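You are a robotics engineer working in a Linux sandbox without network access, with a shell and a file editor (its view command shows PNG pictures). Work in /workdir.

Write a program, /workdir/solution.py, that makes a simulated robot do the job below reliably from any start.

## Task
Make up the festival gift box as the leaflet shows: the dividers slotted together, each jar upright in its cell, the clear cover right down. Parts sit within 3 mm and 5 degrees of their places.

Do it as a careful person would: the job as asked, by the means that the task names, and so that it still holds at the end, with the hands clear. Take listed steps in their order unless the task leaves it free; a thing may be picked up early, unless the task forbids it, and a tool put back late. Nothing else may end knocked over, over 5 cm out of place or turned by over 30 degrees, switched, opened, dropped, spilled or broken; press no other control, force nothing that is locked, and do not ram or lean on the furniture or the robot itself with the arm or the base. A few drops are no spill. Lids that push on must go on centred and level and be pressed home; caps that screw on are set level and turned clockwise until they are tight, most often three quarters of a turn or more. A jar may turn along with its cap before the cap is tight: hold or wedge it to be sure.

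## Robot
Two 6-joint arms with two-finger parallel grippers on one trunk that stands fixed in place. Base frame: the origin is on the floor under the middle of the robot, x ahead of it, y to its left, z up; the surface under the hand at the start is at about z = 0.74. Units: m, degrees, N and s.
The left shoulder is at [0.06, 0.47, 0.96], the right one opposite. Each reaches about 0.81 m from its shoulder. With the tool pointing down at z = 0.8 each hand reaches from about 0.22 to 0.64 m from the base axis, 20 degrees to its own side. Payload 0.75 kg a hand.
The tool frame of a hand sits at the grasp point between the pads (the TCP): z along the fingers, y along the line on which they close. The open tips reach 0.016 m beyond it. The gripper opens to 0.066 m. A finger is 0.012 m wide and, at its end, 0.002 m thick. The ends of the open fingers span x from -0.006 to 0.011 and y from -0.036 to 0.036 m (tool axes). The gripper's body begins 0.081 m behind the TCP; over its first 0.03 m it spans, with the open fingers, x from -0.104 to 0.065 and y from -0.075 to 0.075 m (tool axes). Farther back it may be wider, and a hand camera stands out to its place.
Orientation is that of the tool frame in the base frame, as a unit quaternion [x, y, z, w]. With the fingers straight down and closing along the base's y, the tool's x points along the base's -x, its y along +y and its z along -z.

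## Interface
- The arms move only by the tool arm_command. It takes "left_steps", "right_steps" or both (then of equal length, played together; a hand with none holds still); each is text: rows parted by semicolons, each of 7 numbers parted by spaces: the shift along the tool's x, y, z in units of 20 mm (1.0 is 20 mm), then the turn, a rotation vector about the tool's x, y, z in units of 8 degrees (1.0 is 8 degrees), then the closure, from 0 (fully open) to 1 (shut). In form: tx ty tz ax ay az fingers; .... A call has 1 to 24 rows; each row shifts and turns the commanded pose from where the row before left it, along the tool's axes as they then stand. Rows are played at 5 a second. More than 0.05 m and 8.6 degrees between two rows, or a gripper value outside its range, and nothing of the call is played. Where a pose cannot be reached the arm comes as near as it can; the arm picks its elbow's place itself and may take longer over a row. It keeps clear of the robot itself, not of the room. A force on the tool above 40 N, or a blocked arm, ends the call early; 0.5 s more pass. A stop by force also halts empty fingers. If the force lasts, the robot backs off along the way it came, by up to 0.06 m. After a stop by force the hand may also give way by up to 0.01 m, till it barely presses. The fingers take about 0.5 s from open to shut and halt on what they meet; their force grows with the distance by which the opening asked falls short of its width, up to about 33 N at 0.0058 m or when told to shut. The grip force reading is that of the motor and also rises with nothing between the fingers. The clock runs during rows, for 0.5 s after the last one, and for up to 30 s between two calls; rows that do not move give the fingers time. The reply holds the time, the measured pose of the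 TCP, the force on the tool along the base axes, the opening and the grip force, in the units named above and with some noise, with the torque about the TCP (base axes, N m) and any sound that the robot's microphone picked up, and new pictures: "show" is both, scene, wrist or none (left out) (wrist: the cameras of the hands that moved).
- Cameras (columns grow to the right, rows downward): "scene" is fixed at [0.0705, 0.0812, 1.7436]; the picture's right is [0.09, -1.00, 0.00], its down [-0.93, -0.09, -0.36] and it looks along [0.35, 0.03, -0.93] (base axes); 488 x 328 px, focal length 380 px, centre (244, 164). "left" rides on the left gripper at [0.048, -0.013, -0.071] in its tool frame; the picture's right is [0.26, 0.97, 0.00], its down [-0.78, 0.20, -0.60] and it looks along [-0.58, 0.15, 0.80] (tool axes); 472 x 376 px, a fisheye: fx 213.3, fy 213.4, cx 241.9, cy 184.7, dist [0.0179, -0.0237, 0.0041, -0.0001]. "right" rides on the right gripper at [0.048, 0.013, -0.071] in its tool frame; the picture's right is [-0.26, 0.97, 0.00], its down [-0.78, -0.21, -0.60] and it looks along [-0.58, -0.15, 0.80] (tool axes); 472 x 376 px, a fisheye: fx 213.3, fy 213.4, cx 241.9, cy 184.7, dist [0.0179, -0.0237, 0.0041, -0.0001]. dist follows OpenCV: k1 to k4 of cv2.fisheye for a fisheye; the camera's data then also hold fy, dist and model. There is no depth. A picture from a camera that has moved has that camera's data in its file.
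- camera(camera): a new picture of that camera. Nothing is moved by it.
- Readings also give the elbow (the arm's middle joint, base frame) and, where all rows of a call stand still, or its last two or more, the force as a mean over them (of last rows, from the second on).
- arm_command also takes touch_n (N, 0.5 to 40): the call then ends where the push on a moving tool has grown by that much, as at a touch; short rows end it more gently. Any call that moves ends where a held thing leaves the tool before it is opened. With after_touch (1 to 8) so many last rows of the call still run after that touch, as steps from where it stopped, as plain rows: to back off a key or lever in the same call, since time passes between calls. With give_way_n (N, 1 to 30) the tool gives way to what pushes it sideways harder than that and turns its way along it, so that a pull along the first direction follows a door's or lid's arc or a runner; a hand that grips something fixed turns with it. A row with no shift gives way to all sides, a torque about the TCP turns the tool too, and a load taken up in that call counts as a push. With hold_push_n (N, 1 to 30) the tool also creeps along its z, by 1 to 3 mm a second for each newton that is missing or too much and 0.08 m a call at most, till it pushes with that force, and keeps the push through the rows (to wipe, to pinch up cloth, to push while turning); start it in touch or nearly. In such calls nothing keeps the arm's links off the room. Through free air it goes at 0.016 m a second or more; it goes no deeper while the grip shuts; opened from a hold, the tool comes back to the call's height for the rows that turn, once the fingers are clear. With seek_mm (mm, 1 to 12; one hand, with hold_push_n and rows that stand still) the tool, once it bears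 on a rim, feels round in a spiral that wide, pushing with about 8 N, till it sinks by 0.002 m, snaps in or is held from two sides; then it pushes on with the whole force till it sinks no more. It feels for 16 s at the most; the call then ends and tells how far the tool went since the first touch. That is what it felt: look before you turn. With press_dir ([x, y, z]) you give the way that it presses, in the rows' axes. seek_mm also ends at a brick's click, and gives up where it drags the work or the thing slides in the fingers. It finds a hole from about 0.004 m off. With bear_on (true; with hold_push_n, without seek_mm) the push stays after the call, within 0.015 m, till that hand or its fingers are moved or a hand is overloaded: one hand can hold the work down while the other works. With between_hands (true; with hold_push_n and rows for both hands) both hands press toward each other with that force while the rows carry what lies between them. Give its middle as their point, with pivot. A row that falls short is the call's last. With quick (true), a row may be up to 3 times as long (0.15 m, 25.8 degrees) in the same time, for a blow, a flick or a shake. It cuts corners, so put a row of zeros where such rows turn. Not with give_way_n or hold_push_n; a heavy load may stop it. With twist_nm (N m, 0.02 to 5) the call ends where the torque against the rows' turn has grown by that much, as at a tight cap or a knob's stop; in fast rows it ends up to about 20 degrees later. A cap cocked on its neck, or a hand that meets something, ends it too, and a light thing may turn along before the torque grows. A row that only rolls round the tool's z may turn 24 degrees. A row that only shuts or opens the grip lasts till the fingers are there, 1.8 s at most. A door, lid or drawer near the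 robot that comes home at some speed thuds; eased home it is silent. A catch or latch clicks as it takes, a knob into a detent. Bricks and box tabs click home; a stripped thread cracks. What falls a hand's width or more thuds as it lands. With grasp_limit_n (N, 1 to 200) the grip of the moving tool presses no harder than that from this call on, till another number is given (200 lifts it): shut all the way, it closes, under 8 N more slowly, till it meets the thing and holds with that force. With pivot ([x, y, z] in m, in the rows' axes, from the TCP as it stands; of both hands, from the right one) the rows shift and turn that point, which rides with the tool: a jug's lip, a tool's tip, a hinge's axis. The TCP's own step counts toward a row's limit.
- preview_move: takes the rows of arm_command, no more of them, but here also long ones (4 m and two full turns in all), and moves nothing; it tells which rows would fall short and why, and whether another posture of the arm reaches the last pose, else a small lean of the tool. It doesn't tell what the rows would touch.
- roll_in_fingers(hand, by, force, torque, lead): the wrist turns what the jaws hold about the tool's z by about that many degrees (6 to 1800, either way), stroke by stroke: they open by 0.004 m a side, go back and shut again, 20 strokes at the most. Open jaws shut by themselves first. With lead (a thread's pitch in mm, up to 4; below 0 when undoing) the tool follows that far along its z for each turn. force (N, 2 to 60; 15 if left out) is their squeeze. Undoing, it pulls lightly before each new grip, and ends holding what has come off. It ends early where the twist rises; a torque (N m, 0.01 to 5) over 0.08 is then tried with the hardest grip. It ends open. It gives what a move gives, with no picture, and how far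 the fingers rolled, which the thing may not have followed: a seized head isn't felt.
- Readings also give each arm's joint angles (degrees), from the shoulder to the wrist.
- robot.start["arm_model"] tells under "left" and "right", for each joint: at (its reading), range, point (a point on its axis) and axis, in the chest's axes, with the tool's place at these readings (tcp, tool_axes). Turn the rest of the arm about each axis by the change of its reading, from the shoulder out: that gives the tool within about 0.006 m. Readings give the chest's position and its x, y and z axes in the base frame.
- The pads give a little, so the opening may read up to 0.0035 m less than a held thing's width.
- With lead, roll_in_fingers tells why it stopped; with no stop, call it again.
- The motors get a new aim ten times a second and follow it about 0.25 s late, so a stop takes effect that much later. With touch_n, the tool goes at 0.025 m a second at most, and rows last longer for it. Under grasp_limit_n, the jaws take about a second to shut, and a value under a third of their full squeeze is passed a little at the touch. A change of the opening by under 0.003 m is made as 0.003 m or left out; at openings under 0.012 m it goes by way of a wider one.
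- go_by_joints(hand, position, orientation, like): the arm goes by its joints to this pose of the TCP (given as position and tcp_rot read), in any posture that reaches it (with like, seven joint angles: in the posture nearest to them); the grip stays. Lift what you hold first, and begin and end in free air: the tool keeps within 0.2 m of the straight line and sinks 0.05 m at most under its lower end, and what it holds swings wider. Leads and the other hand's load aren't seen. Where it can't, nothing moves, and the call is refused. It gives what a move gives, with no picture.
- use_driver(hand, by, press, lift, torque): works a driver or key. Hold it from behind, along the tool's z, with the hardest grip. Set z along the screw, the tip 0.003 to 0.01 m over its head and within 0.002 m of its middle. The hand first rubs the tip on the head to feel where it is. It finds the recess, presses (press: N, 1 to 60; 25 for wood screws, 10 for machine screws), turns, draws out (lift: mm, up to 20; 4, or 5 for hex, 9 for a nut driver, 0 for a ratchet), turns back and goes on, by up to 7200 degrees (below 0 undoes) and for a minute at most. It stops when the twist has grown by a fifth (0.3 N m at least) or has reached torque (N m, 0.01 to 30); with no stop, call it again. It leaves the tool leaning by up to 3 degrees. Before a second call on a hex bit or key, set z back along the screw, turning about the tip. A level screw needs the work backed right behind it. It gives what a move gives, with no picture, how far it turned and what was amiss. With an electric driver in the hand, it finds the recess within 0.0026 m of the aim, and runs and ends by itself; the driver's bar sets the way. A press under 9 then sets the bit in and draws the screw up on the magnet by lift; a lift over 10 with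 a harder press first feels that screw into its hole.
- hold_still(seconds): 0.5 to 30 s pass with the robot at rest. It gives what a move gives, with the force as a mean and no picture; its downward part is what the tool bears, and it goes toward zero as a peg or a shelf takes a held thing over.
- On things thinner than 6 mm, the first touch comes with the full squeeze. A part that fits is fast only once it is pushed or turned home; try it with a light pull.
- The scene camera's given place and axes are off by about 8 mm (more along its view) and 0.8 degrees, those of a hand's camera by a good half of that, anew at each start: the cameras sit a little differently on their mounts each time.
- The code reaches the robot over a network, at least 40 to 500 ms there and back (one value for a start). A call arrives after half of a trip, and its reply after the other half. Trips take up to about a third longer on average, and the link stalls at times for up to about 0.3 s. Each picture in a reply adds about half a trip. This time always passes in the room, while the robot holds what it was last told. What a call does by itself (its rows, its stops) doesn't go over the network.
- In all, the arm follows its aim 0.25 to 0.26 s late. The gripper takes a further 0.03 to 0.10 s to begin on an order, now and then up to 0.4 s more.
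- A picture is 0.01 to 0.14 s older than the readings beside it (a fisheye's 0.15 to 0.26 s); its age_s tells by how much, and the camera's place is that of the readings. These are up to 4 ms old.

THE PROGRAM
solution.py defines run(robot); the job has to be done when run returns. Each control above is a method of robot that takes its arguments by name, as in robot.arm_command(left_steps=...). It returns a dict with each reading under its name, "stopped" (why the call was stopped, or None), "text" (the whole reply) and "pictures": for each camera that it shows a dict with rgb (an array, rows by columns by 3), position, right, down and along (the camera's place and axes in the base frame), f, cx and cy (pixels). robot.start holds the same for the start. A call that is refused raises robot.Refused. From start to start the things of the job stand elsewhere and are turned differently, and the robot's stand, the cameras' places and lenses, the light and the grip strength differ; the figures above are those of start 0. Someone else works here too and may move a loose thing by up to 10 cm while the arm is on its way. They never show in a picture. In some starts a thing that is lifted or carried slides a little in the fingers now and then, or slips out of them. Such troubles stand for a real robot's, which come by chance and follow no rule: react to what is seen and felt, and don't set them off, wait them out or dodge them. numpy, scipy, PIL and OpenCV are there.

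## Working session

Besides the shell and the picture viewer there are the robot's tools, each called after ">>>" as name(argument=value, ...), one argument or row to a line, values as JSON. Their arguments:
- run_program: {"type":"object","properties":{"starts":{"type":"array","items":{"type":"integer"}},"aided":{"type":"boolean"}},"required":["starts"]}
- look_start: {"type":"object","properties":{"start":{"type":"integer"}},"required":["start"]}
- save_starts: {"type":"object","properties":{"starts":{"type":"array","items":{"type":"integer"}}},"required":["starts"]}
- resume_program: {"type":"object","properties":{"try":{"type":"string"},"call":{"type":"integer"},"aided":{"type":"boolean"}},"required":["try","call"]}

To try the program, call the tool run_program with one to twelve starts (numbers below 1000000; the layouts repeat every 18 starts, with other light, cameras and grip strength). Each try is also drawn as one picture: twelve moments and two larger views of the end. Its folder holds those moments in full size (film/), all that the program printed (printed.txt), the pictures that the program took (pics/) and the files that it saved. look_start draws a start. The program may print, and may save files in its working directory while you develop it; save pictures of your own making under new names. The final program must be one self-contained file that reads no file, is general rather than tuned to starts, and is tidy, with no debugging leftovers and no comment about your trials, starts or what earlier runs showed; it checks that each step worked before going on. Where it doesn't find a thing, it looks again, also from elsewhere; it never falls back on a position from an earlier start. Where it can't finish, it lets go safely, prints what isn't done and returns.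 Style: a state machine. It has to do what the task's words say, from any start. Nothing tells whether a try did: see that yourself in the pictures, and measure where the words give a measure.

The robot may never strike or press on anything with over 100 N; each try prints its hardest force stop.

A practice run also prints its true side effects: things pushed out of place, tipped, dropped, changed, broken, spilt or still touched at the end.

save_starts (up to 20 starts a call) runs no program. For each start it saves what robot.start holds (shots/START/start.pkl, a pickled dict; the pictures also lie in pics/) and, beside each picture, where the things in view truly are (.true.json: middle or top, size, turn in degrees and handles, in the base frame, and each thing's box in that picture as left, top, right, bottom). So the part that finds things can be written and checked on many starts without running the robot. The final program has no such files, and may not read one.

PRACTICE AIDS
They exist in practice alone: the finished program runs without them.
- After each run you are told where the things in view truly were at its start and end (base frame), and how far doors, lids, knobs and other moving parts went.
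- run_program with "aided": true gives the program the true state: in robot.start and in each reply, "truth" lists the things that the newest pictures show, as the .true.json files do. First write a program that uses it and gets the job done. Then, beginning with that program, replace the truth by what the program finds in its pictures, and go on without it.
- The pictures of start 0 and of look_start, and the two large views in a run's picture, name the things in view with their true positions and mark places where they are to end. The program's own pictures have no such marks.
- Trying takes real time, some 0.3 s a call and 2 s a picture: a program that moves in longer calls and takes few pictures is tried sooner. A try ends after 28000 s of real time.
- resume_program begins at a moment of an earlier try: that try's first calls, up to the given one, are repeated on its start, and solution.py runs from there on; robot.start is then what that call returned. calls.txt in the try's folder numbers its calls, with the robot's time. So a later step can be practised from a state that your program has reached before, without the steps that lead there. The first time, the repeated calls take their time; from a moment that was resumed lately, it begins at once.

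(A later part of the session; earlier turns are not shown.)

```bash
cd /workdir && cat src/25_plan.py src/30_things.py src/35_stray.py
```

```text
# ---------------------------------------------------------------- searching the table from above

CELL = 2.5 * MM
PLAN_X, PLAN_Y = np.arange(0.15, 0.78, CELL), np.arange(-0.56, 0.60, CELL)


def plan(view, camera, image, height):
    """The image as it lies on the level plane that many mm over the table, and where that plane is seen."""
    x, y = np.meshgrid(PLAN_X, PLAN_Y, indexing="ij")
    pixels = view.pixels(apply(inv(camera), np.stack([x, y, np.full_like(x, TABLE_Z + height * MM)], -1)))
    seen = view.sample(view.open, pixels)
    return view.sample(image, pixels) * seen, seen


def footprint(view, camera, image, heights):
    """1 where the image is set at all of these heights, -1 where it is clear at any, 0 where unseen."""
    plans = [plan(view, camera, image, height) for height in heights]
    return np.min([value for value, _ in plans], 0) - np.max([seen - value for value, seen in plans], 0)


def search(evidence, shape, size, yaws):
    """Score (1 at best) and level pose at which shape(x, y), in mm and within size, suits the evidence best."""
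    axis = np.arange(-int(size * MM / CELL), int(size * MM / CELL) + 1) * CELL / MM
    x, y = np.meshgrid(axis, axis, indexing="ij")
    best = (-9.0, None)
    for yaw in yaws:
        c, s = np.cos(yaw), np.sin(yaw)
        kernel = shape(c * x + s * y, c * y - s * x).astype(np.float32)
        kernel /= 2 * np.where(kernel > 0, kernel[kernel > 0].sum(), -kernel[kernel < 0].sum())
        _, score, _, (j, i) = cv2.minMaxLoc(cv2.filter2D(evidence, -1, kernel, borderType=cv2.BORDER_CONSTANT))
        if score > best[0]:
            best = (score, flat(PLAN_X[i], PLAN_Y[j], TABLE_Z, yaw))
    return best


# ---------------------------------------------------------------- the things (mm)

PLINTH, PLINTH_TOP = 94.0, 4.0
WALL_IN, GROOVE_END, WALL_OUT, RIM, FLOOR = 78.4, 82.3, 85.7, 35.0, 5.0
GROOVE_AT, GROOVE_WIDTH = 26.62, 4.1


def quarter_turns(blocks):
    out = []
    for k in range(4):
        turn = rot(UP * k * 90 * DEG).round()
        out += [(turn @ low, turn @ high, paint) for low, high, paint in blocks]
    return out


def box_blocks():
    a, b = GROOVE_AT - GROOVE_WIDTH / 2, GROOVE_AT + GROOVE_WIDTH / 2
    side = [((GROOVE_END, -WALL_OUT, PLINTH_TOP), (WALL_OUT, WALL_OUT, RIM), "red")]
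    side += [((WALL_IN, y0, FLOOR), (GROOVE_END, y1, RIM - 0.3), "red")
             for y0, y1 in ((-GROOVE_END, -b), (-a, a), (b, WALL_IN))]
    return quarter_turns(side) + [((-PLINTH, -PLINTH, 0), (PLINTH, PLINTH, PLINTH_TOP), "red"),
                                  ((-GROOVE_END, -GROOVE_END, 1), (GROOVE_END, GROOVE_END, FLOOR), "red")]


def search_box(view, camera, before):
    """The box's rough pose, turned by quarters to be nearest to the one before."""
    def shape(x, y):
        r = np.maximum(np.abs(x), np.abs(y))
        return 1.0 * ((r > 74) & (r < 88)) - 1.0 * ((r > 93) & (r < 108))

    score, place = search(footprint(view, camera, view.mask("red"), (2, RIM)), shape, 150, np.arange(-45, 45, 3) * DEG)
    if score < 0.3:
        return None
    yaw = 0.0 if before is None else yaw_of(before)
    return flat(*place[:3, 3], yaw + wrap(yaw_of(place) - yaw, 90 * DEG))


class Fingers:
    """The outlines of the two fingertips in the tool's frame."""

    OUTLINE = np.array([(14.7, 12.6, -13.6), (8.4, 0.3, 16.4), (-1.4, -0.1, 15.5), (-11.6, 2.6, -14.5)])

    def __init__(self, opening):
        points, tangents = [], []
        for side in (1, -1):
            corners = (self.OUTLINE + [0, opening / 2, 0]) * [1, side, 1] * MM
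            for a, b, count in zip(corners, corners[1:], (14, 6, 14)):
                points += list(np.linspace(a, b, count + 2)[1:-1])
                tangents += [unit(b - a) * side] * count
        self.points, self.tangents = np.array(points), np.array(tangents)

    def match(self, view, t, reach):
        def suits(sides):
            before, behind = sides(view.open)
            return ramp(behind - before, 0.2, 0.7)

        at, normals = view.across(apply(t, self.points), self.tangents @ t[:3, :3].T)
        matches = Matches(view, self.points, at, normals, find_steps(view, at, normals, reach, suits, clear=False))
        matches.expected = len(at)
        return matches


LENGTH, THICKNESS, HEIGHT, SLOT_WIDTH = 163.0, 3.0, 28.0, 4.6
BOARD_HALF, BOARD_TOP, RAIL_TOP = np.array([170.0, 100.0]), 10.0, 19.0
RACK = (-150.0, -115.0, -80.0, -45.0)


def divider_blocks(slots_up):
    """A divider lies along its x; its origin is the middle of its lower edge."""
    a, b, t = GROOVE_AT - SLOT_WIDTH / 2, GROOVE_AT + SLOT_WIDTH / 2, THICKNESS / 2
    whole, cut = ((0, HEIGHT / 2), (HEIGHT / 2, HEIGHT))[::1 if slots_up else -1]
    spans = [(-LENGTH / 2, LENGTH / 2, whole), (-LENGTH / 2, -b, cut), (-a, a, cut), (b, LENGTH / 2, cut)]
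    return [((x0, -t, z0), (x1, t, z1), "card") for x0, x1, (z0, z1) in spans]


def top_edge(view, t):
    """For the divider with this pose in the camera's frame: how much of its top edge looks gold,
    and how clearly both slots break that edge (each 0 to 1)."""
    along, aside = np.meshgrid(np.arange(-10, 10.1, 0.5), np.arange(-2, 2.1, 0.5))
    beside, golds, breaks = np.abs(along[0]) > 5, [], []
    for middle in (-GROOVE_AT, GROOVE_AT):
        pixels = view.pixels(apply(t, np.stack([along + middle, aside, 0 * along + HEIGHT], -1) * MM))
        gold, light = view.sample(view.mask("gold"), pixels), view.sample(view.value, pixels)
        row = (gold * light)[:, beside].mean(1).argmax()
        trend = np.polyval(np.polyfit(along[0, beside], light[row, beside], 1), along[0])
        golds.append(gold[row, beside].mean())
        breaks.append(np.abs(light[row] / np.maximum(trend, 0.01) - 1)[~beside].max())
    return np.mean(golds), min(breaks)


def board_blocks(racked):
    """The board with the dividers that stand in those places of its rack."""
    blocks = [((*-BOARD_HALF, 0), (*BOARD_HALF, BOARD_TOP), "wood")]
    for k in racked:
        blocks.append(((RACK[k] - THICKNESS / 2, -LENGTH / 2, RAIL_TOP),
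                       (RACK[k] + THICKNESS / 2, LENGTH / 2, BOARD_TOP + HEIGHT), "gold"))
    return blocks


def search_board(view, camera, _before):
    """The board's rough pose; its rack is at the near end."""
    def shape(x, y):
        r = np.maximum(np.abs(x) - BOARD_HALF[0], np.abs(y) - BOARD_HALF[1])
        return 1.0 * ((r > -30) & (r < -2)) - 1.0 * ((r > 4) & (r < 24))

    evidence = footprint(view, camera, np.maximum(view.mask("wood"), view.mask("gold")), (2, BOARD_TOP))
    score, place = search(evidence, shape, 230, np.arange(-44, 45, 2) * DEG)
    return place if score > 0.3 else None


JAR_RADIUS, JAR_HEIGHT, LID_HEIGHT, RING_RADIUS = 22.0, 52.0, 14.0, 18.3
TRAY_FLOOR, TRAY_RIM, TRAY_MARGIN = 4.0, 12.0, 42.0
CIRCLE = np.array([rot(UP * k * 7.5 * DEG)[:, 0] for k in range(48)])


class Lid:
    """A jar's lid with its white ring; the origin is the middle of its top."""

    def __init__(self, paint):
        self.paint = paint

    def match(self, view, t, reach):
        def suits(sides):
            inside, outside = sides(view.mask(self.paint))
            return ramp(inside - outside, 0.2, 0.7)

        eye, tangents = inv(t)[:3, 3], np.cross(UP, CIRCLE) @ t[:3, :3].T
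        near = CIRCLE @ eye > JAR_RADIUS * MM
        points = (CIRCLE * JAR_RADIUS - UP * np.where(near, LID_HEIGHT, 0.5)[:, None]) * MM
        at, normals = view.across(apply(t, points), tangents)
        matches = Matches(view, points, at, normals, find_steps(view, at, normals, reach, suits), 0.3)
        if reach <= 5:
            points = CIRCLE * RING_RADIUS * MM
            at, normals = view.across(apply(t, points), tangents)
            half_width = np.clip(1.1 * MM * view.focal[0] / np.linalg.norm(eye), 1.5, 3.5)
            found = find_lines(view, view.paleness, at, normals, reach, half_width, 0.02)
            matches += Matches(view, points, at, normals, found)
        return matches


class Packed:
    """The box together with the lids (paint, place in the box) of the jars that stand in it."""

    def __init__(self, box, lids):
        self.box, self.lids = box, lids

    def match(self, view, t, reach):
        matches = self.box.match(view, t, reach)
        for paint, point in self.lids:
            lid = Lid(paint).match(view, t @ pose(point), reach)
            lid.points, lid.weights = lid.points + point, 0.3 * lid.weights
            matches += lid
        return matches


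def search_lids(view, camera, height):
    """Paints and rough places of the lids whose tops are about that many mm over the table."""
    axis = np.arange(-13, 14) * CELL / MM
    radius = np.hypot(*np.meshgrid(axis, axis))
    inside, around = 1.0 * (radius < 19), 1.0 * ((radius > 26) & (radius < 31))
    kernel = (inside / inside.sum() - 0.5 * around / around.sum()).astype(np.float32) / 1.5
    lids = []
    for paint in ("pink", "orange", "blue"):
        mask = cv2.morphologyEx(view.mask(paint), cv2.MORPH_CLOSE, disc(2))
        scores = cv2.filter2D(footprint(view, camera, mask, (height - 9, height)), -1, kernel)
        for _ in range(6):
            _, score, _, (j, i) = cv2.minMaxLoc(scores)
            if score < 0.45:
                break
            lids.append((score, paint, np.array([PLAN_X[i], PLAN_Y[j], TABLE_Z + height * MM])))
            cv2.circle(scores, (j, i), 15, 0, -1)
    return [lid[1:] for lid in sorted(lids, key=lambda lid: -lid[0])]


def jar_blocks(paint):
    """A standing jar, roughly round; the origin is the middle of its top."""
    return [((-a, -b, low), (a, b, high), colour) for a, b in ((22, 8), (8, 22), (17, 17))
            for low, high, colour in ((-JAR_HEIGHT, -LID_HEIGHT, "card"), (-LID_HEIGHT, 0, paint))]


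COVER_HALF, COVER_TOP, RIBBON_HALF, BOW_TOP = 89.5, 57.4, 5.3, 79.0


class Cover:
    """The clear cover's gold edges and ribbons; the origin is the middle of its lower rim."""

    def __init__(self):
        h, top, r = COVER_HALF, COVER_TOP, RIBBON_HALF
        self.wires = self.samples([((h, -h, top), (h, h, top), 32)])
        self.ribbons = self.samples([((24, -r, top), (h, -r, top), 12), ((h, r, top), (24, r, top), 12)])

    @staticmethod
    def samples(segments):
        points, tangents = [], []
        for k in range(4):
            for a, b, count in segments:
                a, b = np.array([a, b]) @ rot(UP * k * 90 * DEG).T * MM
                points += list(np.linspace(a, b, count + 2)[1:-1])
                tangents += [unit(b - a)] * count
        return np.array(points), np.array(tangents)

    def match(self, view, t, reach):
        def suits(sides):
            inside, outside = sides(view.mask("gold"))
            return ramp(inside - outside, 0.2, 0.7)

        points, tangents = self.ribbons
        at, normals = view.across(apply(t, points), tangents @ t[:3, :3].T)
        matches = Matches(view, points, at, normals, find_steps(view, at, normals, reach, suits))
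        points, tangents = self.wires
        at, normals = view.across(apply(t, points), tangents @ t[:3, :3].T)
        half_width = np.clip(1.6 * MM * view.focal[0] / np.linalg.norm(t[:3, 3]), 2, 3.5)
        found = find_lines(view, view.yellowness, at, normals, reach, half_width, 0.05)
        return matches + Matches(view, points, at, normals, found)


def cover_blocks():
    return [((-COVER_HALF, -COVER_HALF, 0), (COVER_HALF, COVER_HALF, COVER_TOP), "card"),
            ((-25, -25, COVER_TOP), (25, 25, BOW_TOP), "card")]


def search_cover(view, camera, height):
    """The rough pose of the cover whose rim is about that many mm over the table."""
    def shape(x, y):
        across, along = np.minimum(np.abs(x), np.abs(y)), np.maximum(np.abs(x), np.abs(y))
        return (along < 85) * (1.0 * ((across < 5) | (np.hypot(x, y) < 12)) - 1.0 * ((across > 11) & (along > 30)
                                                                                    & (across < 24)))

    evidence = footprint(view, camera, view.mask("gold"), (height + COVER_TOP,))
    score, place = search(evidence, shape, 100, np.arange(-45, 45, 3) * DEG)
    return pose(UP * height * MM) @ place if score > 0.25 else None


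# ---------------------------------------------------------------- finding what has fallen

class Stray:
    """Finds a thing that stands or lies anyhow, by laying its coloured skin over pictures from several sides.

    The skin is made of patches: points, normals as long as their share of the area, and the number of a colour.
    `things` are the solids that are known to be on the table, with their poses."""

    def __init__(self, patches, things):
        self.points = np.vstack([points for points, _, _ in patches]) * MM
        self.normals = np.vstack([normals + 0 * points for points, normals, _ in patches])
        self.colours = np.concatenate([np.full(len(points), colour) for points, _, colour in patches])
        self.things, self.pictures = things, []

    def masks(self, view):
        """For each colour its mask, its weight and the paints that look like it."""
        raise NotImplementedError

    def guesses(self):
        """Rough poses with their covariances."""
        raise NotImplementedError

    def add(self, view, camera):
        """Takes in a picture. A colour that a known thing accounts for tells nothing of the stray one."""
        rays = view.rays(view.grid()[::2, ::2])
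        depth, paints = np.full(rays.shape[:2], 9.0), np.full(rays.shape[:2], "", "U6")
        for solid, place in self.things:
            t = inv(place) @ camera
            distance, block, _ = solid.cast(t[:3, 3], rays.reshape(-1, 3) @ t[:3, :3].T)
            nearer = distance.reshape(depth.shape) < depth
            depth[nearer], paints[nearer] = distance[nearer.ravel()], solid.paints[block[nearer.ravel()]]

        def grown(image):
            return cv2.dilate(image.astype(np.float32).repeat(2, 0).repeat(2, 1), disc(2))

        masks = self.masks(view)
        pros = np.dstack([weight * mask * (1 - grown(np.isin(paints, alike))) for mask, weight, alike in masks])
        cons = np.dstack([(1 - mask) * view.open for mask, _, _ in masks])
        self.pictures.append((view, camera, pros, cons, -grown(-depth)))

    def votes(self, height):
        """The signs of the thing on the level plane that many mm over the table."""
        return np.mean([plan(view, camera, pros.sum(-1), height)[0] for view, camera, pros, _, _ in self.pictures], 0)

    def rate(self, origins, rotations):
        """For each pose how much of the thing's colours it covers, and how well it suits the pictures (1 at best)."""
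        turns, each = rotations.transpose(0, 2, 1), np.arange(len(self.points))
        points, normals = origins[:, None] + self.points @ turns, self.normals @ turns
        gain, loss, size = 0, 0, 1e-6
        for view, camera, pros, cons, depth in self.pictures:
            rays, pixels = camera[:3, 3] - points, view.pixels(apply(inv(camera), points))
            distance = np.linalg.norm(rays, axis=-1)
            areas = np.maximum((rays * normals).sum(-1), 0) / distance ** 3
            exposed = areas * (distance < view.sample(depth, pixels) + 2 * MM)
            gain += (exposed * view.sample(pros, pixels)[:, each, self.colours]).sum(1)
            loss += (exposed * view.sample(cons, pixels)[:, each, self.colours]).sum(1)
            size += areas.sum(1)
        sunk = ramp(TABLE_Z - points[..., 2].min(1), 2 * MM, 30 * MM)
        return gain - loss - sunk * size, (gain - loss) / np.maximum(gain + loss, 0.2 * size)

    def refine(self, place, covariance):
        """Score, rating and pose of the best guess round a place, by the cross-entropy method."""
        random, mean = np.random.RandomState(0), np.zeros(6)
        for _ in range(10):
            guesses = random.multivariate_normal(mean, covariance, 100)
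            rotations = place[:3, :3] @ Rotation.from_rotvec(guesses[:, 3:]).as_matrix()
            scores, ratings = self.rate(apply(place, guesses[:, :3]), rotations)
            best = np.argsort(-scores)[:14]
            mean, covariance = guesses[best].mean(0), 0.3 * covariance + np.cov(guesses[best].T)
        return scores[best].mean(), ratings[best].mean(), place @ to_pose(mean)

    def search(self, views):
        """The rating and the pose of the best find in these pictures."""
        for view in views:
            self.add(view, camera_of(view))
        place = max((self.refine(*guess) for guess in self.guesses()), key=lambda find: find[0])[2]
        _, rating, place = self.refine(place, spread(3, 3, 3, 8, 3, 3))
        note("fallen", getattr(self, "paint", "gold"), rating, place[:3, 3] / MM, place[:3, 2])
        return rating, place


class StrayJar(Stray):
    """Its pose has the origin in its middle and z towards the lid."""

    SURE = 0.6

    def __init__(self, paint, things):
        outward, end = CIRCLE[::2], JAR_HEIGHT / 2
        patches = [(outward * JAR_RADIUS + UP * height, outward, int(height < end - LID_HEIGHT))
                   for height in np.arange(2 - end, end, 4)]
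        patches += [(outward * radius + UP * side * end, UP * side * radius / JAR_RADIUS, int(side < 0))
                    for radius in (4, 8, 12, 16, 20) for side in (1, -1)]
        super().__init__(patches, things)
        self.paint = paint

    def masks(self, view):
        lid, body = (cv2.morphologyEx(view.mask(paint), cv2.MORPH_CLOSE, disc(2)) for paint in (self.paint, "card"))
        lid = cv2.morphologyEx(np.maximum(lid, binary_fill_holes(lid > 0.5)), cv2.MORPH_OPEN, disc(1))
        return (lid, 1.0, [self.paint]), (body * (1 - lid), 0.5, ["card", "gold", "wood", "orange"])

    def guesses(self):
        heights = np.arange(20, 100, 10)
        votes = np.array([cv2.GaussianBlur(self.votes(height), (0, 0), 5) for height in heights])
        for _ in range(3):
            k, i, j = np.unravel_index(votes.argmax(), votes.shape)
            votes[:, max(i - 14, 0):i + 14, max(j - 14, 0):j + 14] = 0
            for turn in [(0, 0, 0), (2, 0, 0), (1, 0, 0), (-1, 0, 0), (0, 1, 0), (0, -1, 0)]:
                yield (pose((PLAN_X[i], PLAN_Y[j], TABLE_Z + heights[k] * MM), rot(np.array(turn) * 90 * DEG)),
                       spread(10, 10, 10, 28, 28, 0))


class StrayDivider(Stray):
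    """Its pose has the origin in its middle."""

    SURE = 0.45

    def __init__(self, things):
        along, up = np.linspace(-0.497, 0.497, 240), np.arange(240) * 0.618 % 1 - 0.5
        faces = np.c_[along * LENGTH, 0 * along, up * HEIGHT]
        edges = faces[::6] * [1, 0, 0]
        patches = [(faces + np.array([0, side, 0]) * THICKNESS / 2, np.array([0, side, 0]), 0) for side in (1, -1)]
        patches += [(edges + UP * side * HEIGHT / 2, UP * side * 6 * THICKNESS / HEIGHT, 0) for side in (1, -1)]
        super().__init__(patches, things)

    def masks(self, view):
        return [(view.mask("gold"), 1.0, ["card", "gold"])] * 2

    def guesses(self):
        def shape(x, y):
            return (np.abs(x) < LENGTH / 2) * (1.0 * (np.abs(y) < 8) - 1.0 * (np.abs(np.abs(y) - 28) < 6))

        for height in (10, 22, 34, 46):
            place = raised(search(self.votes(height), shape, 90, np.arange(0, 180, 4) * DEG)[1], height)
            for roll in (0, 50, 90, 130):
                yield place @ pose(rotation=rot([roll * DEG, 0, 0])), spread(10, 5, 5, 18, 3, 3)
```

```bash
cd /workdir && cat src/10_geometry.py src/20_view.py
```

```text
"""Makes up the festival gift box: four slotted dividers, nine jars and the clear cover.

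Things are found by fitting their edges to the pictures of the hands' cameras. The same fits keep both arms
calibrated, and each part is steered into its seat by its measured offset from the box. The job itself is the state
machine `Job`. Poses are 4 x 4 matrices in metres and radians; sizes and tolerances are in mm unless told otherwise.
"""

import collections
import itertools

import cv2
import numpy as np
from scipy.ndimage import binary_fill_holes
from scipy.spatial.transform import Rotation

MM = 1e-3
DEG = np.pi / 180
TABLE_Z = 0.74
UP = np.array([0.0, 0.0, 1.0])


# ---------------------------------------------------------------- poses

def rot(vector):
    return cv2.Rodrigues(np.asarray(vector, float))[0]


def rotvec(matrix):
    return Rotation.from_matrix(matrix).as_rotvec()


def pose(position=(0, 0, 0), rotation=None):
    out = np.eye(4)
    out[:3, 3] = position
    if rotation is not None:
        out[:3, :3] = rotation
    return out


def flat(x, y, z=0.0, yaw=0.0):
    """A level pose."""
    return pose((x, y, z), rot(UP * yaw))


def raised(t, height):
    return pose(UP * height * MM) @ t


def inv(t):
    return pose(-t[:3, :3].T @ t[:3, 3], t[:3, :3].T)


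def apply(t, points):
    return np.asarray(points, float) @ t[:3, :3].T + t[:3, 3]


def to_pose(six):
    return pose(six[:3], rot(six[3:]))


def to_six(t):
    return np.r_[t[:3, 3], rotvec(t[:3, :3])]


def yaw_of(t):
    return np.arctan2(t[1, 0], t[0, 0])


def wrap(angle, period=2 * np.pi):
    return (angle + period / 2) % period - period / 2


def unit(v):
    return v / (np.linalg.norm(v, axis=-1, keepdims=True) + 1e-12)


def ramp(x, zero, one):
    return np.clip((x - zero) / (one - zero), 0, 1)


def hand_down(heading=0.0, lean=0.0):
    """Fingers down with the camera looking towards heading; lean brings the wrist to the camera's side."""
    return rot(UP * heading) @ np.diag([-1.0, 1.0, -1.0]) @ rot([0, -lean, 0])


# ---------------------------------------------------------------- pictures

# Hue (degrees, in log chromaticity against the table's colour), its half width, and the saturation range.
PAINTS = {
    "red": (11, 17, 0.22, 9.0),
    "pink": (33, 14, 0.25, 0.9),
    "orange": (-33, 14, 0.40, 9.0),
    "wood": (-60, 24, 0.16, 9.0),
    "gold": (-82, 14, 0.42, 9.0),
    "card": (-63, 34, 0.28, 9.0),
    "blue": (122, 24, 0.28, 9.0),
}


def disc(radius):
    return cv2.getStructuringElement(cv2.MORPH_ELLIPSE, (2 * radius + 1, 2 * radius + 1))


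class View:
    """One picture from a hand's camera, with its fisheye lens and soft colour masks."""

    def __init__(self, picture, white=None):
        self.rgb = picture["rgb"].astype(np.float32)
        self.height, self.width = self.rgb.shape[:2]
        self.focal = np.array([picture["f"], picture["fy"]])
        self.centre = np.array([picture["cx"], picture["cy"]]) - 0.5
        self.dist = picture["dist"]
        u, _, vt = np.linalg.svd(np.array([picture["right"], picture["down"], picture["along"]]).T)
        self.read_pose = pose(picture["position"], u @ vt)
        self.soft = cv2.GaussianBlur(self.rgb, (0, 0), 0.6)
        self.white = self.table_colour() if white is None else white
        log = np.log((self.soft + 4) / (self.white + 4))
        a, b = log[..., 0] - log[..., 1], log[..., 2] - log[..., 1]
        self.hue, self.saturation = np.degrees(np.arctan2(b, a)), np.hypot(a, b)
        self.value = (self.soft / self.white).max(-1)
        self.paleness = (self.soft / self.white).min(-1).astype(np.float32)
        self.yellowness = (-a - b).astype(np.float32)
        self.masks = {}
        self.open = self.unhidden()

    def pixels(self, points):
        """Camera-frame points to pixels."""
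        r = np.maximum(np.hypot(points[..., 0], points[..., 1]), 1e-9)
        theta = np.minimum(np.arctan2(r, points[..., 2]), 1.6)
        return points[..., :2] * (theta * self.stretch(theta) / r)[..., None] * self.focal + self.centre

    def rays(self, pixels):
        m = (np.asarray(pixels, float) - self.centre) / self.focal
        theta = radius = np.maximum(np.linalg.norm(m, axis=-1), 1e-9)
        for _ in range(6):
            theta = radius / self.stretch(theta)
        return np.concatenate([m * (np.sin(theta) / radius)[..., None], np.cos(theta)[..., None]], -1)

    def stretch(self, theta):
        k, t2 = self.dist, theta * theta
        return 1 + t2 * (k[0] + t2 * (k[1] + t2 * (k[2] + t2 * k[3])))

    def grid(self):
        return np.stack(np.meshgrid(np.arange(self.width), np.arange(self.height)), -1)

    def table_colour(self):
        """The commonest pale colour where the table should be; its tint comes from what is not overexposed."""
        rays = self.rays(self.grid()[::3, ::3]) @ self.read_pose[:3, :3].T
        eye = self.read_pose[:3, 3]
        spots = eye + rays * ((TABLE_Z - eye[2]) / np.minimum(rays[..., 2], -1e-3))[..., None]
        colours = self.soft[::3, ::3][(np.abs(spots[..., 0] - 0.47) < 0.17) & (np.abs(spots[..., 1]) < 0.55)]
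        colours = colours[colours[:, 2] > 0.6 * np.percentile(colours[:, 2], 90)]
        tints = colours[colours.max(1) <= max(250, np.percentile(colours.max(1), 10))]
        return np.median(tints / tints[:, 1:2], axis=0) * np.median(colours[:, 1])

    def unhidden(self):
        """1 where the picture shows the room, 0 on the black fingers and outside the lens' circle."""
        grid = self.grid()
        dark = (self.value < 0.42) & (self.saturation < 0.3) | (self.value < 0.06)
        dark &= grid[..., 1] > 95
        dark = cv2.morphologyEx(dark.astype(np.uint8), cv2.MORPH_OPEN, np.ones((3, 3), np.uint8))
        outside = np.linalg.norm(grid - np.array([self.width, self.height]) / 2, axis=-1) > 0.478 * self.width
        return (1 - np.maximum(dark, outside)).astype(np.float32)

    def mask(self, paint):
        if paint not in self.masks:
            hue, width, low, high = PAINTS[paint]
            mask = (ramp(np.abs(wrap(self.hue - hue, 360)), width + 4, width - 4)
                    * ramp(self.saturation, 0.7 * low, 1.3 * low)
                    * (self.saturation < high) * (self.value > 0.06)).astype(np.float32)
            if paint == "red":
                # The gold band round the box counts as box.
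                closed = cv2.morphologyEx(mask, cv2.MORPH_CLOSE, disc(9))
                mask = np.maximum(mask, closed * ramp(self.saturation, 0.2, 0.3)).astype(np.float32)
            self.masks[paint] = mask
        return self.masks[paint]

    @staticmethod
    def sample(image, pixels):
        """Bilinear samples; zero outside the picture."""
        count = pixels.size // 2
        padded = np.zeros((max(1, -(-count // 1024)) * 1024, 2), np.float32)
        padded[:count] = pixels.reshape(-1, 2)
        out = cv2.remap(image, padded.reshape(-1, 1024, 2), None, cv2.INTER_LINEAR)
        return out.reshape((-1,) + image.shape[2:])[:count].reshape(pixels.shape[:-1] + image.shape[2:])

    def across(self, points, tangents):
        """Pixels of camera-frame points, and the picture's normals to their tangents."""
        at = self.pixels(points)
        along = unit(self.pixels(points + 1e-4 * tangents) - at)
        return at, np.c_[-along[:, 1], along[:, 0]]

    def profiles(self, image, at, normals, offsets):
        along = np.c_[normals[:, 1], -normals[:, 0]][:, None]
        line = at[:, None] + offsets[None, :, None] * normals[:, None]
        return sum(self.sample(image, line + k * along) for k in (-1, 0, 1)) / 3


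# ---------------------------------------------------------------- fitting models to edges

def best_peaks(strength, merit, offsets, reach):
    """For each profile the sub-pixel offset of its best peak, and whether it has one."""
    peak = np.zeros(strength.shape, bool)
    peak[:, 1:-1] = (strength[:, 1:-1] >= strength[:, :-2]) & (strength[:, 1:-1] > strength[:, 2:])
    score = peak * merit * (np.abs(offsets) <= reach) * np.exp(-0.5 * (offsets / (0.7 * reach)) ** 2)
    rows, k = np.arange(len(score)), np.clip(score.argmax(1), 1, len(offsets) - 2)
    a, b, c = strength[rows, k - 1], strength[rows, k], strength[rows, k + 1]
    step = offsets[1] - offsets[0]
    return offsets[k] + step / 2 * (a - c) / np.minimum(a - 2 * b + c, -1e-6), score[rows, k] > 0


def find_steps(view, at, normals, reach, suits, clear=True):
    """Looks along the normals for colour steps. suits(sides) rates each place, where sides(image) gives
    the image's values just before and just behind it."""
    offsets = np.arange(-np.ceil(reach) - 3, np.ceil(reach) + 3.1, 0.5)
    colour = view.profiles(view.rgb, at, normals, offsets)
    slope = np.linalg.norm(colour[:, 2:] - colour[:, :-2], axis=-1)
    slope = (slope[:, 2:-4] + 2 * slope[:, 3:-3] + slope[:, 4:-2]) / 4

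    def sides(image):
        values = view.profiles(image, at, normals, offsets)
        return values[:, :-8], values[:, 8:]

    merit = np.sqrt(slope) * (slope > 3.5) * suits(sides)
    if clear:
        merit *= np.minimum(*sides(view.open)) > 0.7
    return best_peaks(slope, merit, offsets[4:-4], reach)


def find_lines(view, image, at, normals, reach, half_width, least):
    """Looks along the normals for thin bright lines of the image."""
    lag = int(round(2 * half_width))
    offsets = np.arange(-np.ceil(reach) - 1 - lag / 2, np.ceil(reach) + 1.1 + lag / 2, 0.5)
    values = view.profiles(image, at, normals, offsets)
    middle, before, behind = values[:, lag:-lag], values[:, :-2 * lag], values[:, 2 * lag:]
    height = middle - np.maximum(before, behind)
    seen = view.profiles(view.open, at, normals, offsets)
    merit = np.sqrt(np.maximum(height, 0)) * (height > least)
    merit *= np.minimum(seen[:, :-2 * lag], seen[:, 2 * lag:]) > 0.7
    return best_peaks(2 * middle - before - behind, merit, offsets[lag:-lag], reach)


class Matches:
    """Model points with the picture's edges that were found for them."""

    def __init__(self, view, points, at, normals, found, weights=1.0):
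        offsets, good = found
        self.expected = int((view.sample(view.open, at) > 0.9).sum())
        self.points, self.normals = points[good], normals[good]
        self.targets = at[good] + offsets[good, None] * normals[good]
        self.weights = (weights * np.ones(len(points)))[good]

    def __add__(self, other):
        for name in ("points", "normals", "targets", "weights"):
            setattr(self, name, np.concatenate([getattr(self, name), getattr(other, name)]))
        self.expected += other.expected
        return self

    def keep(self, which):
        self.expected *= which.mean() if len(which) else 1
        for name in ("points", "normals", "targets", "weights"):
            setattr(self, name, getattr(self, name)[which])
        return self

    def residuals(self, view, t):
        return ((view.pixels(apply(t, self.points)) - self.targets) * self.normals).sum(1)


class Fit:
    """A model's pose in the camera's frame, refined from a guess with a covariance.

    Corrections are shifts and turns in the model's own frame. `info` is what the picture alone tells, `support`
    counts the edge points that agree, `share` is their part of those in view, `surprise` the distance from the guess.
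    """

    def __init__(self, view, model, guess, covariance, reaches, start=None):
        prior = np.linalg.inv(covariance)
        self.six = np.zeros(6) if start is None else np.array(start, float)
        for reach in reaches:
            matches = model.match(view, guess @ to_pose(self.six), reach)
            scale = max(0.35, reach / 5)
            for _ in range(4):
                error = matches.residuals(view, guess @ to_pose(self.six))
                slopes = np.stack([matches.residuals(view, guess @ to_pose(self.six + step)) - error
                                   for step in np.eye(6) * 1e-6], 1) / 1e-6
                weights = matches.weights / (1 + (error / scale) ** 2) / (2.5 * scale) ** 2
                self.info = slopes.T @ (slopes * weights[:, None])
                self.six = np.linalg.solve(self.info + prior, self.info @ self.six - slopes.T @ (weights * error))
        self.pose = guess @ to_pose(self.six)
        note("matches", self, matches, view)
        self.support = float(np.exp(-0.5 * (matches.residuals(view, self.pose) / 0.7) ** 2).sum())
        self.share = self.support / max(matches.expected, 1)
        self.surprise = float(self.six @ prior @ self.six)


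def best_fit(view, model, guess, covariance, reaches, tries=1):
    """The best supported of several fits that begin at different places around the guess."""
    starts = np.random.RandomState(0).randn(tries, 6) @ np.linalg.cholesky(covariance).T * 0.8
    starts[0] = 0
    fits = [Fit(view, model, guess, covariance, reaches, start) for start in starts]
    return max(fits, key=lambda fit: fit.support - fit.surprise)


def spread(*sigmas, about=(0, 0, 0)):
    """A covariance from three sigmas in mm and three in degrees, for turns about that point."""
    lever = np.eye(6)
    lever[:3, 3:] = np.cross(about, np.eye(3)).T
    return lever @ np.diag((np.array(sigmas, float) * np.repeat([MM, DEG], 3)) ** 2) @ lever.T


class Solid:
    """Blocks (low corner, high corner in mm, paint) whose visible edges are fitted to pictures.

    Blocks without paint only hide things."""

    def __init__(self, blocks, spacing=4.0):
        corners = np.array([block[:2] for block in blocks], float)
        self.low, self.high = corners.min(1) * MM, corners.max(1) * MM
        self.paints = np.array([block[2] for block in blocks] + [""])
        samples = []
        for low, high, paint in zip(self.low, self.high, self.paints):
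            for axis in range(3 if paint else 0):
                count = int(np.ceil((high[axis] - low[axis]) / MM / spacing))
                count = count if count > 2 else count + 1
                for a in (low, high):
                    for b in (low, high):
                        row = np.zeros((count, 4))
                        row[:, axis] = np.linspace(low[axis], high[axis], count + 2)[1:-1]
                        row[:, (axis + 1) % 3], row[:, (axis + 2) % 3] = a[(axis + 1) % 3], b[(axis + 2) % 3]
                        row[:, 3] = axis
                        samples.append(row)
        samples = np.unique(np.vstack(samples).round(6), axis=0)
        self.points, self.tangents = samples[:, :3], np.eye(3)[samples[:, 3].astype(int)]

    def cast(self, eye, rays):
        """Distance, paint and face axis of the first block that each ray meets."""
        inverse = (1 / np.where(np.abs(rays) < 1e-9, 1e-9, rays)).astype(np.float32).T[:, :, None]
        a = (self.low - eye).astype(np.float32).T[:, None] * inverse
        b = (self.high - eye).astype(np.float32).T[:, None] * inverse
        enter = np.minimum(a, b)
        first = enter.max(0)
        first[(first > np.maximum(a, b).min(0)) | (first < 0)] = 9
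        rows, block = np.arange(len(rays)), first.argmin(1)
        distance = first[rows, block]
        return distance, np.where(distance < 9, block, -1), enter[:, rows, block].argmax(0)

    def match(self, view, t, reach):
        every = slice(None, None, 2 if reach > 4 else 1)
        points, tangents = self.points[every], self.tangents[every]
        at, normals = view.across(apply(t, points), tangents @ t[:3, :3].T)
        eye = inv(t)[:3, 3]
        distance = np.linalg.norm(points - eye, axis=1)
        keep = (np.abs(at - view.centre) < view.centre + reach).all(1)
        keep[keep] = self.cast(eye, unit(points[keep] - eye))[0] > distance[keep] - 0.3 * MM
        points, at, normals, distance = points[keep], at[keep], normals[keep], distance[keep]
        (da, ba, fa), (db, bb, fb) = (self.cast(eye, view.rays(at + k * normals) @ t[:3, :3]) for k in (-1.2, 1.2))
        pa, pb = self.paints[ba], self.paints[bb]
        outline = pa != pb
        top_a = (fa == 2) & ((fb != 2) | (da < db - 8 * MM))
        top_b = (fb == 2) & ((fa != 2) | (db < da - 8 * MM))
        keep = outline | (top_a ^ top_b) & (pa != "") & (reach <= 8)
        keep &= np.minimum(da, db) > distance - 6 * MM
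        keep &= ~((ba >= 0) & (pa == "") & (da < db)) & ~((bb >= 0) & (pb == "") & (db < da))
        front = np.where(pa == "", pb, np.where(pb == "", pa, np.where(da < db, pa, pb)))
        sign = np.where(outline, np.where(front == pa, 1, -1), np.where(top_a, 1, -1))[keep, None]
        weights = np.where(points[:, 2] > self.low[:, 2].min() + 7 * MM, 1.0, np.where(outline, 0.6, 0.15))[keep]
        outline, front = outline[keep, None], front[keep]

        def suits(sides):
            light_a, light_b = sides(view.value)
            merit = np.zeros(light_a.shape, np.float32)
            for paint in set(front):
                a, b = sides(view.mask(paint))
                rating = np.where(outline, ramp(sign * (a - b), 0.2, 0.7),
                                  (sign * (light_a - light_b) > 0.02) * ramp(np.minimum(a, b), 0.2, 0.6))
                merit += rating * (front == paint)[:, None]
            return merit

        found = find_steps(view, at[keep], normals[keep], reach, suits)
        return Matches(view, points[keep], at[keep], normals[keep], found, weights)


class Screened:
    """A model of which only those points count that a solid (with its pose in the camera's frame) leaves in view."""

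    def __init__(self, model, solid, place):
        self.model, self.solid, self.back = model, solid, inv(place)

    def match(self, view, t, reach):
        matches = self.model.match(view, t, reach)
        rays = apply(self.back @ t, matches.points) - UP * 2 * MM - self.back[:3, 3]
        return matches.keep(self.solid.cast(self.back[:3, 3], unit(rays))[0] > np.linalg.norm(rays, axis=1) - MM)
```

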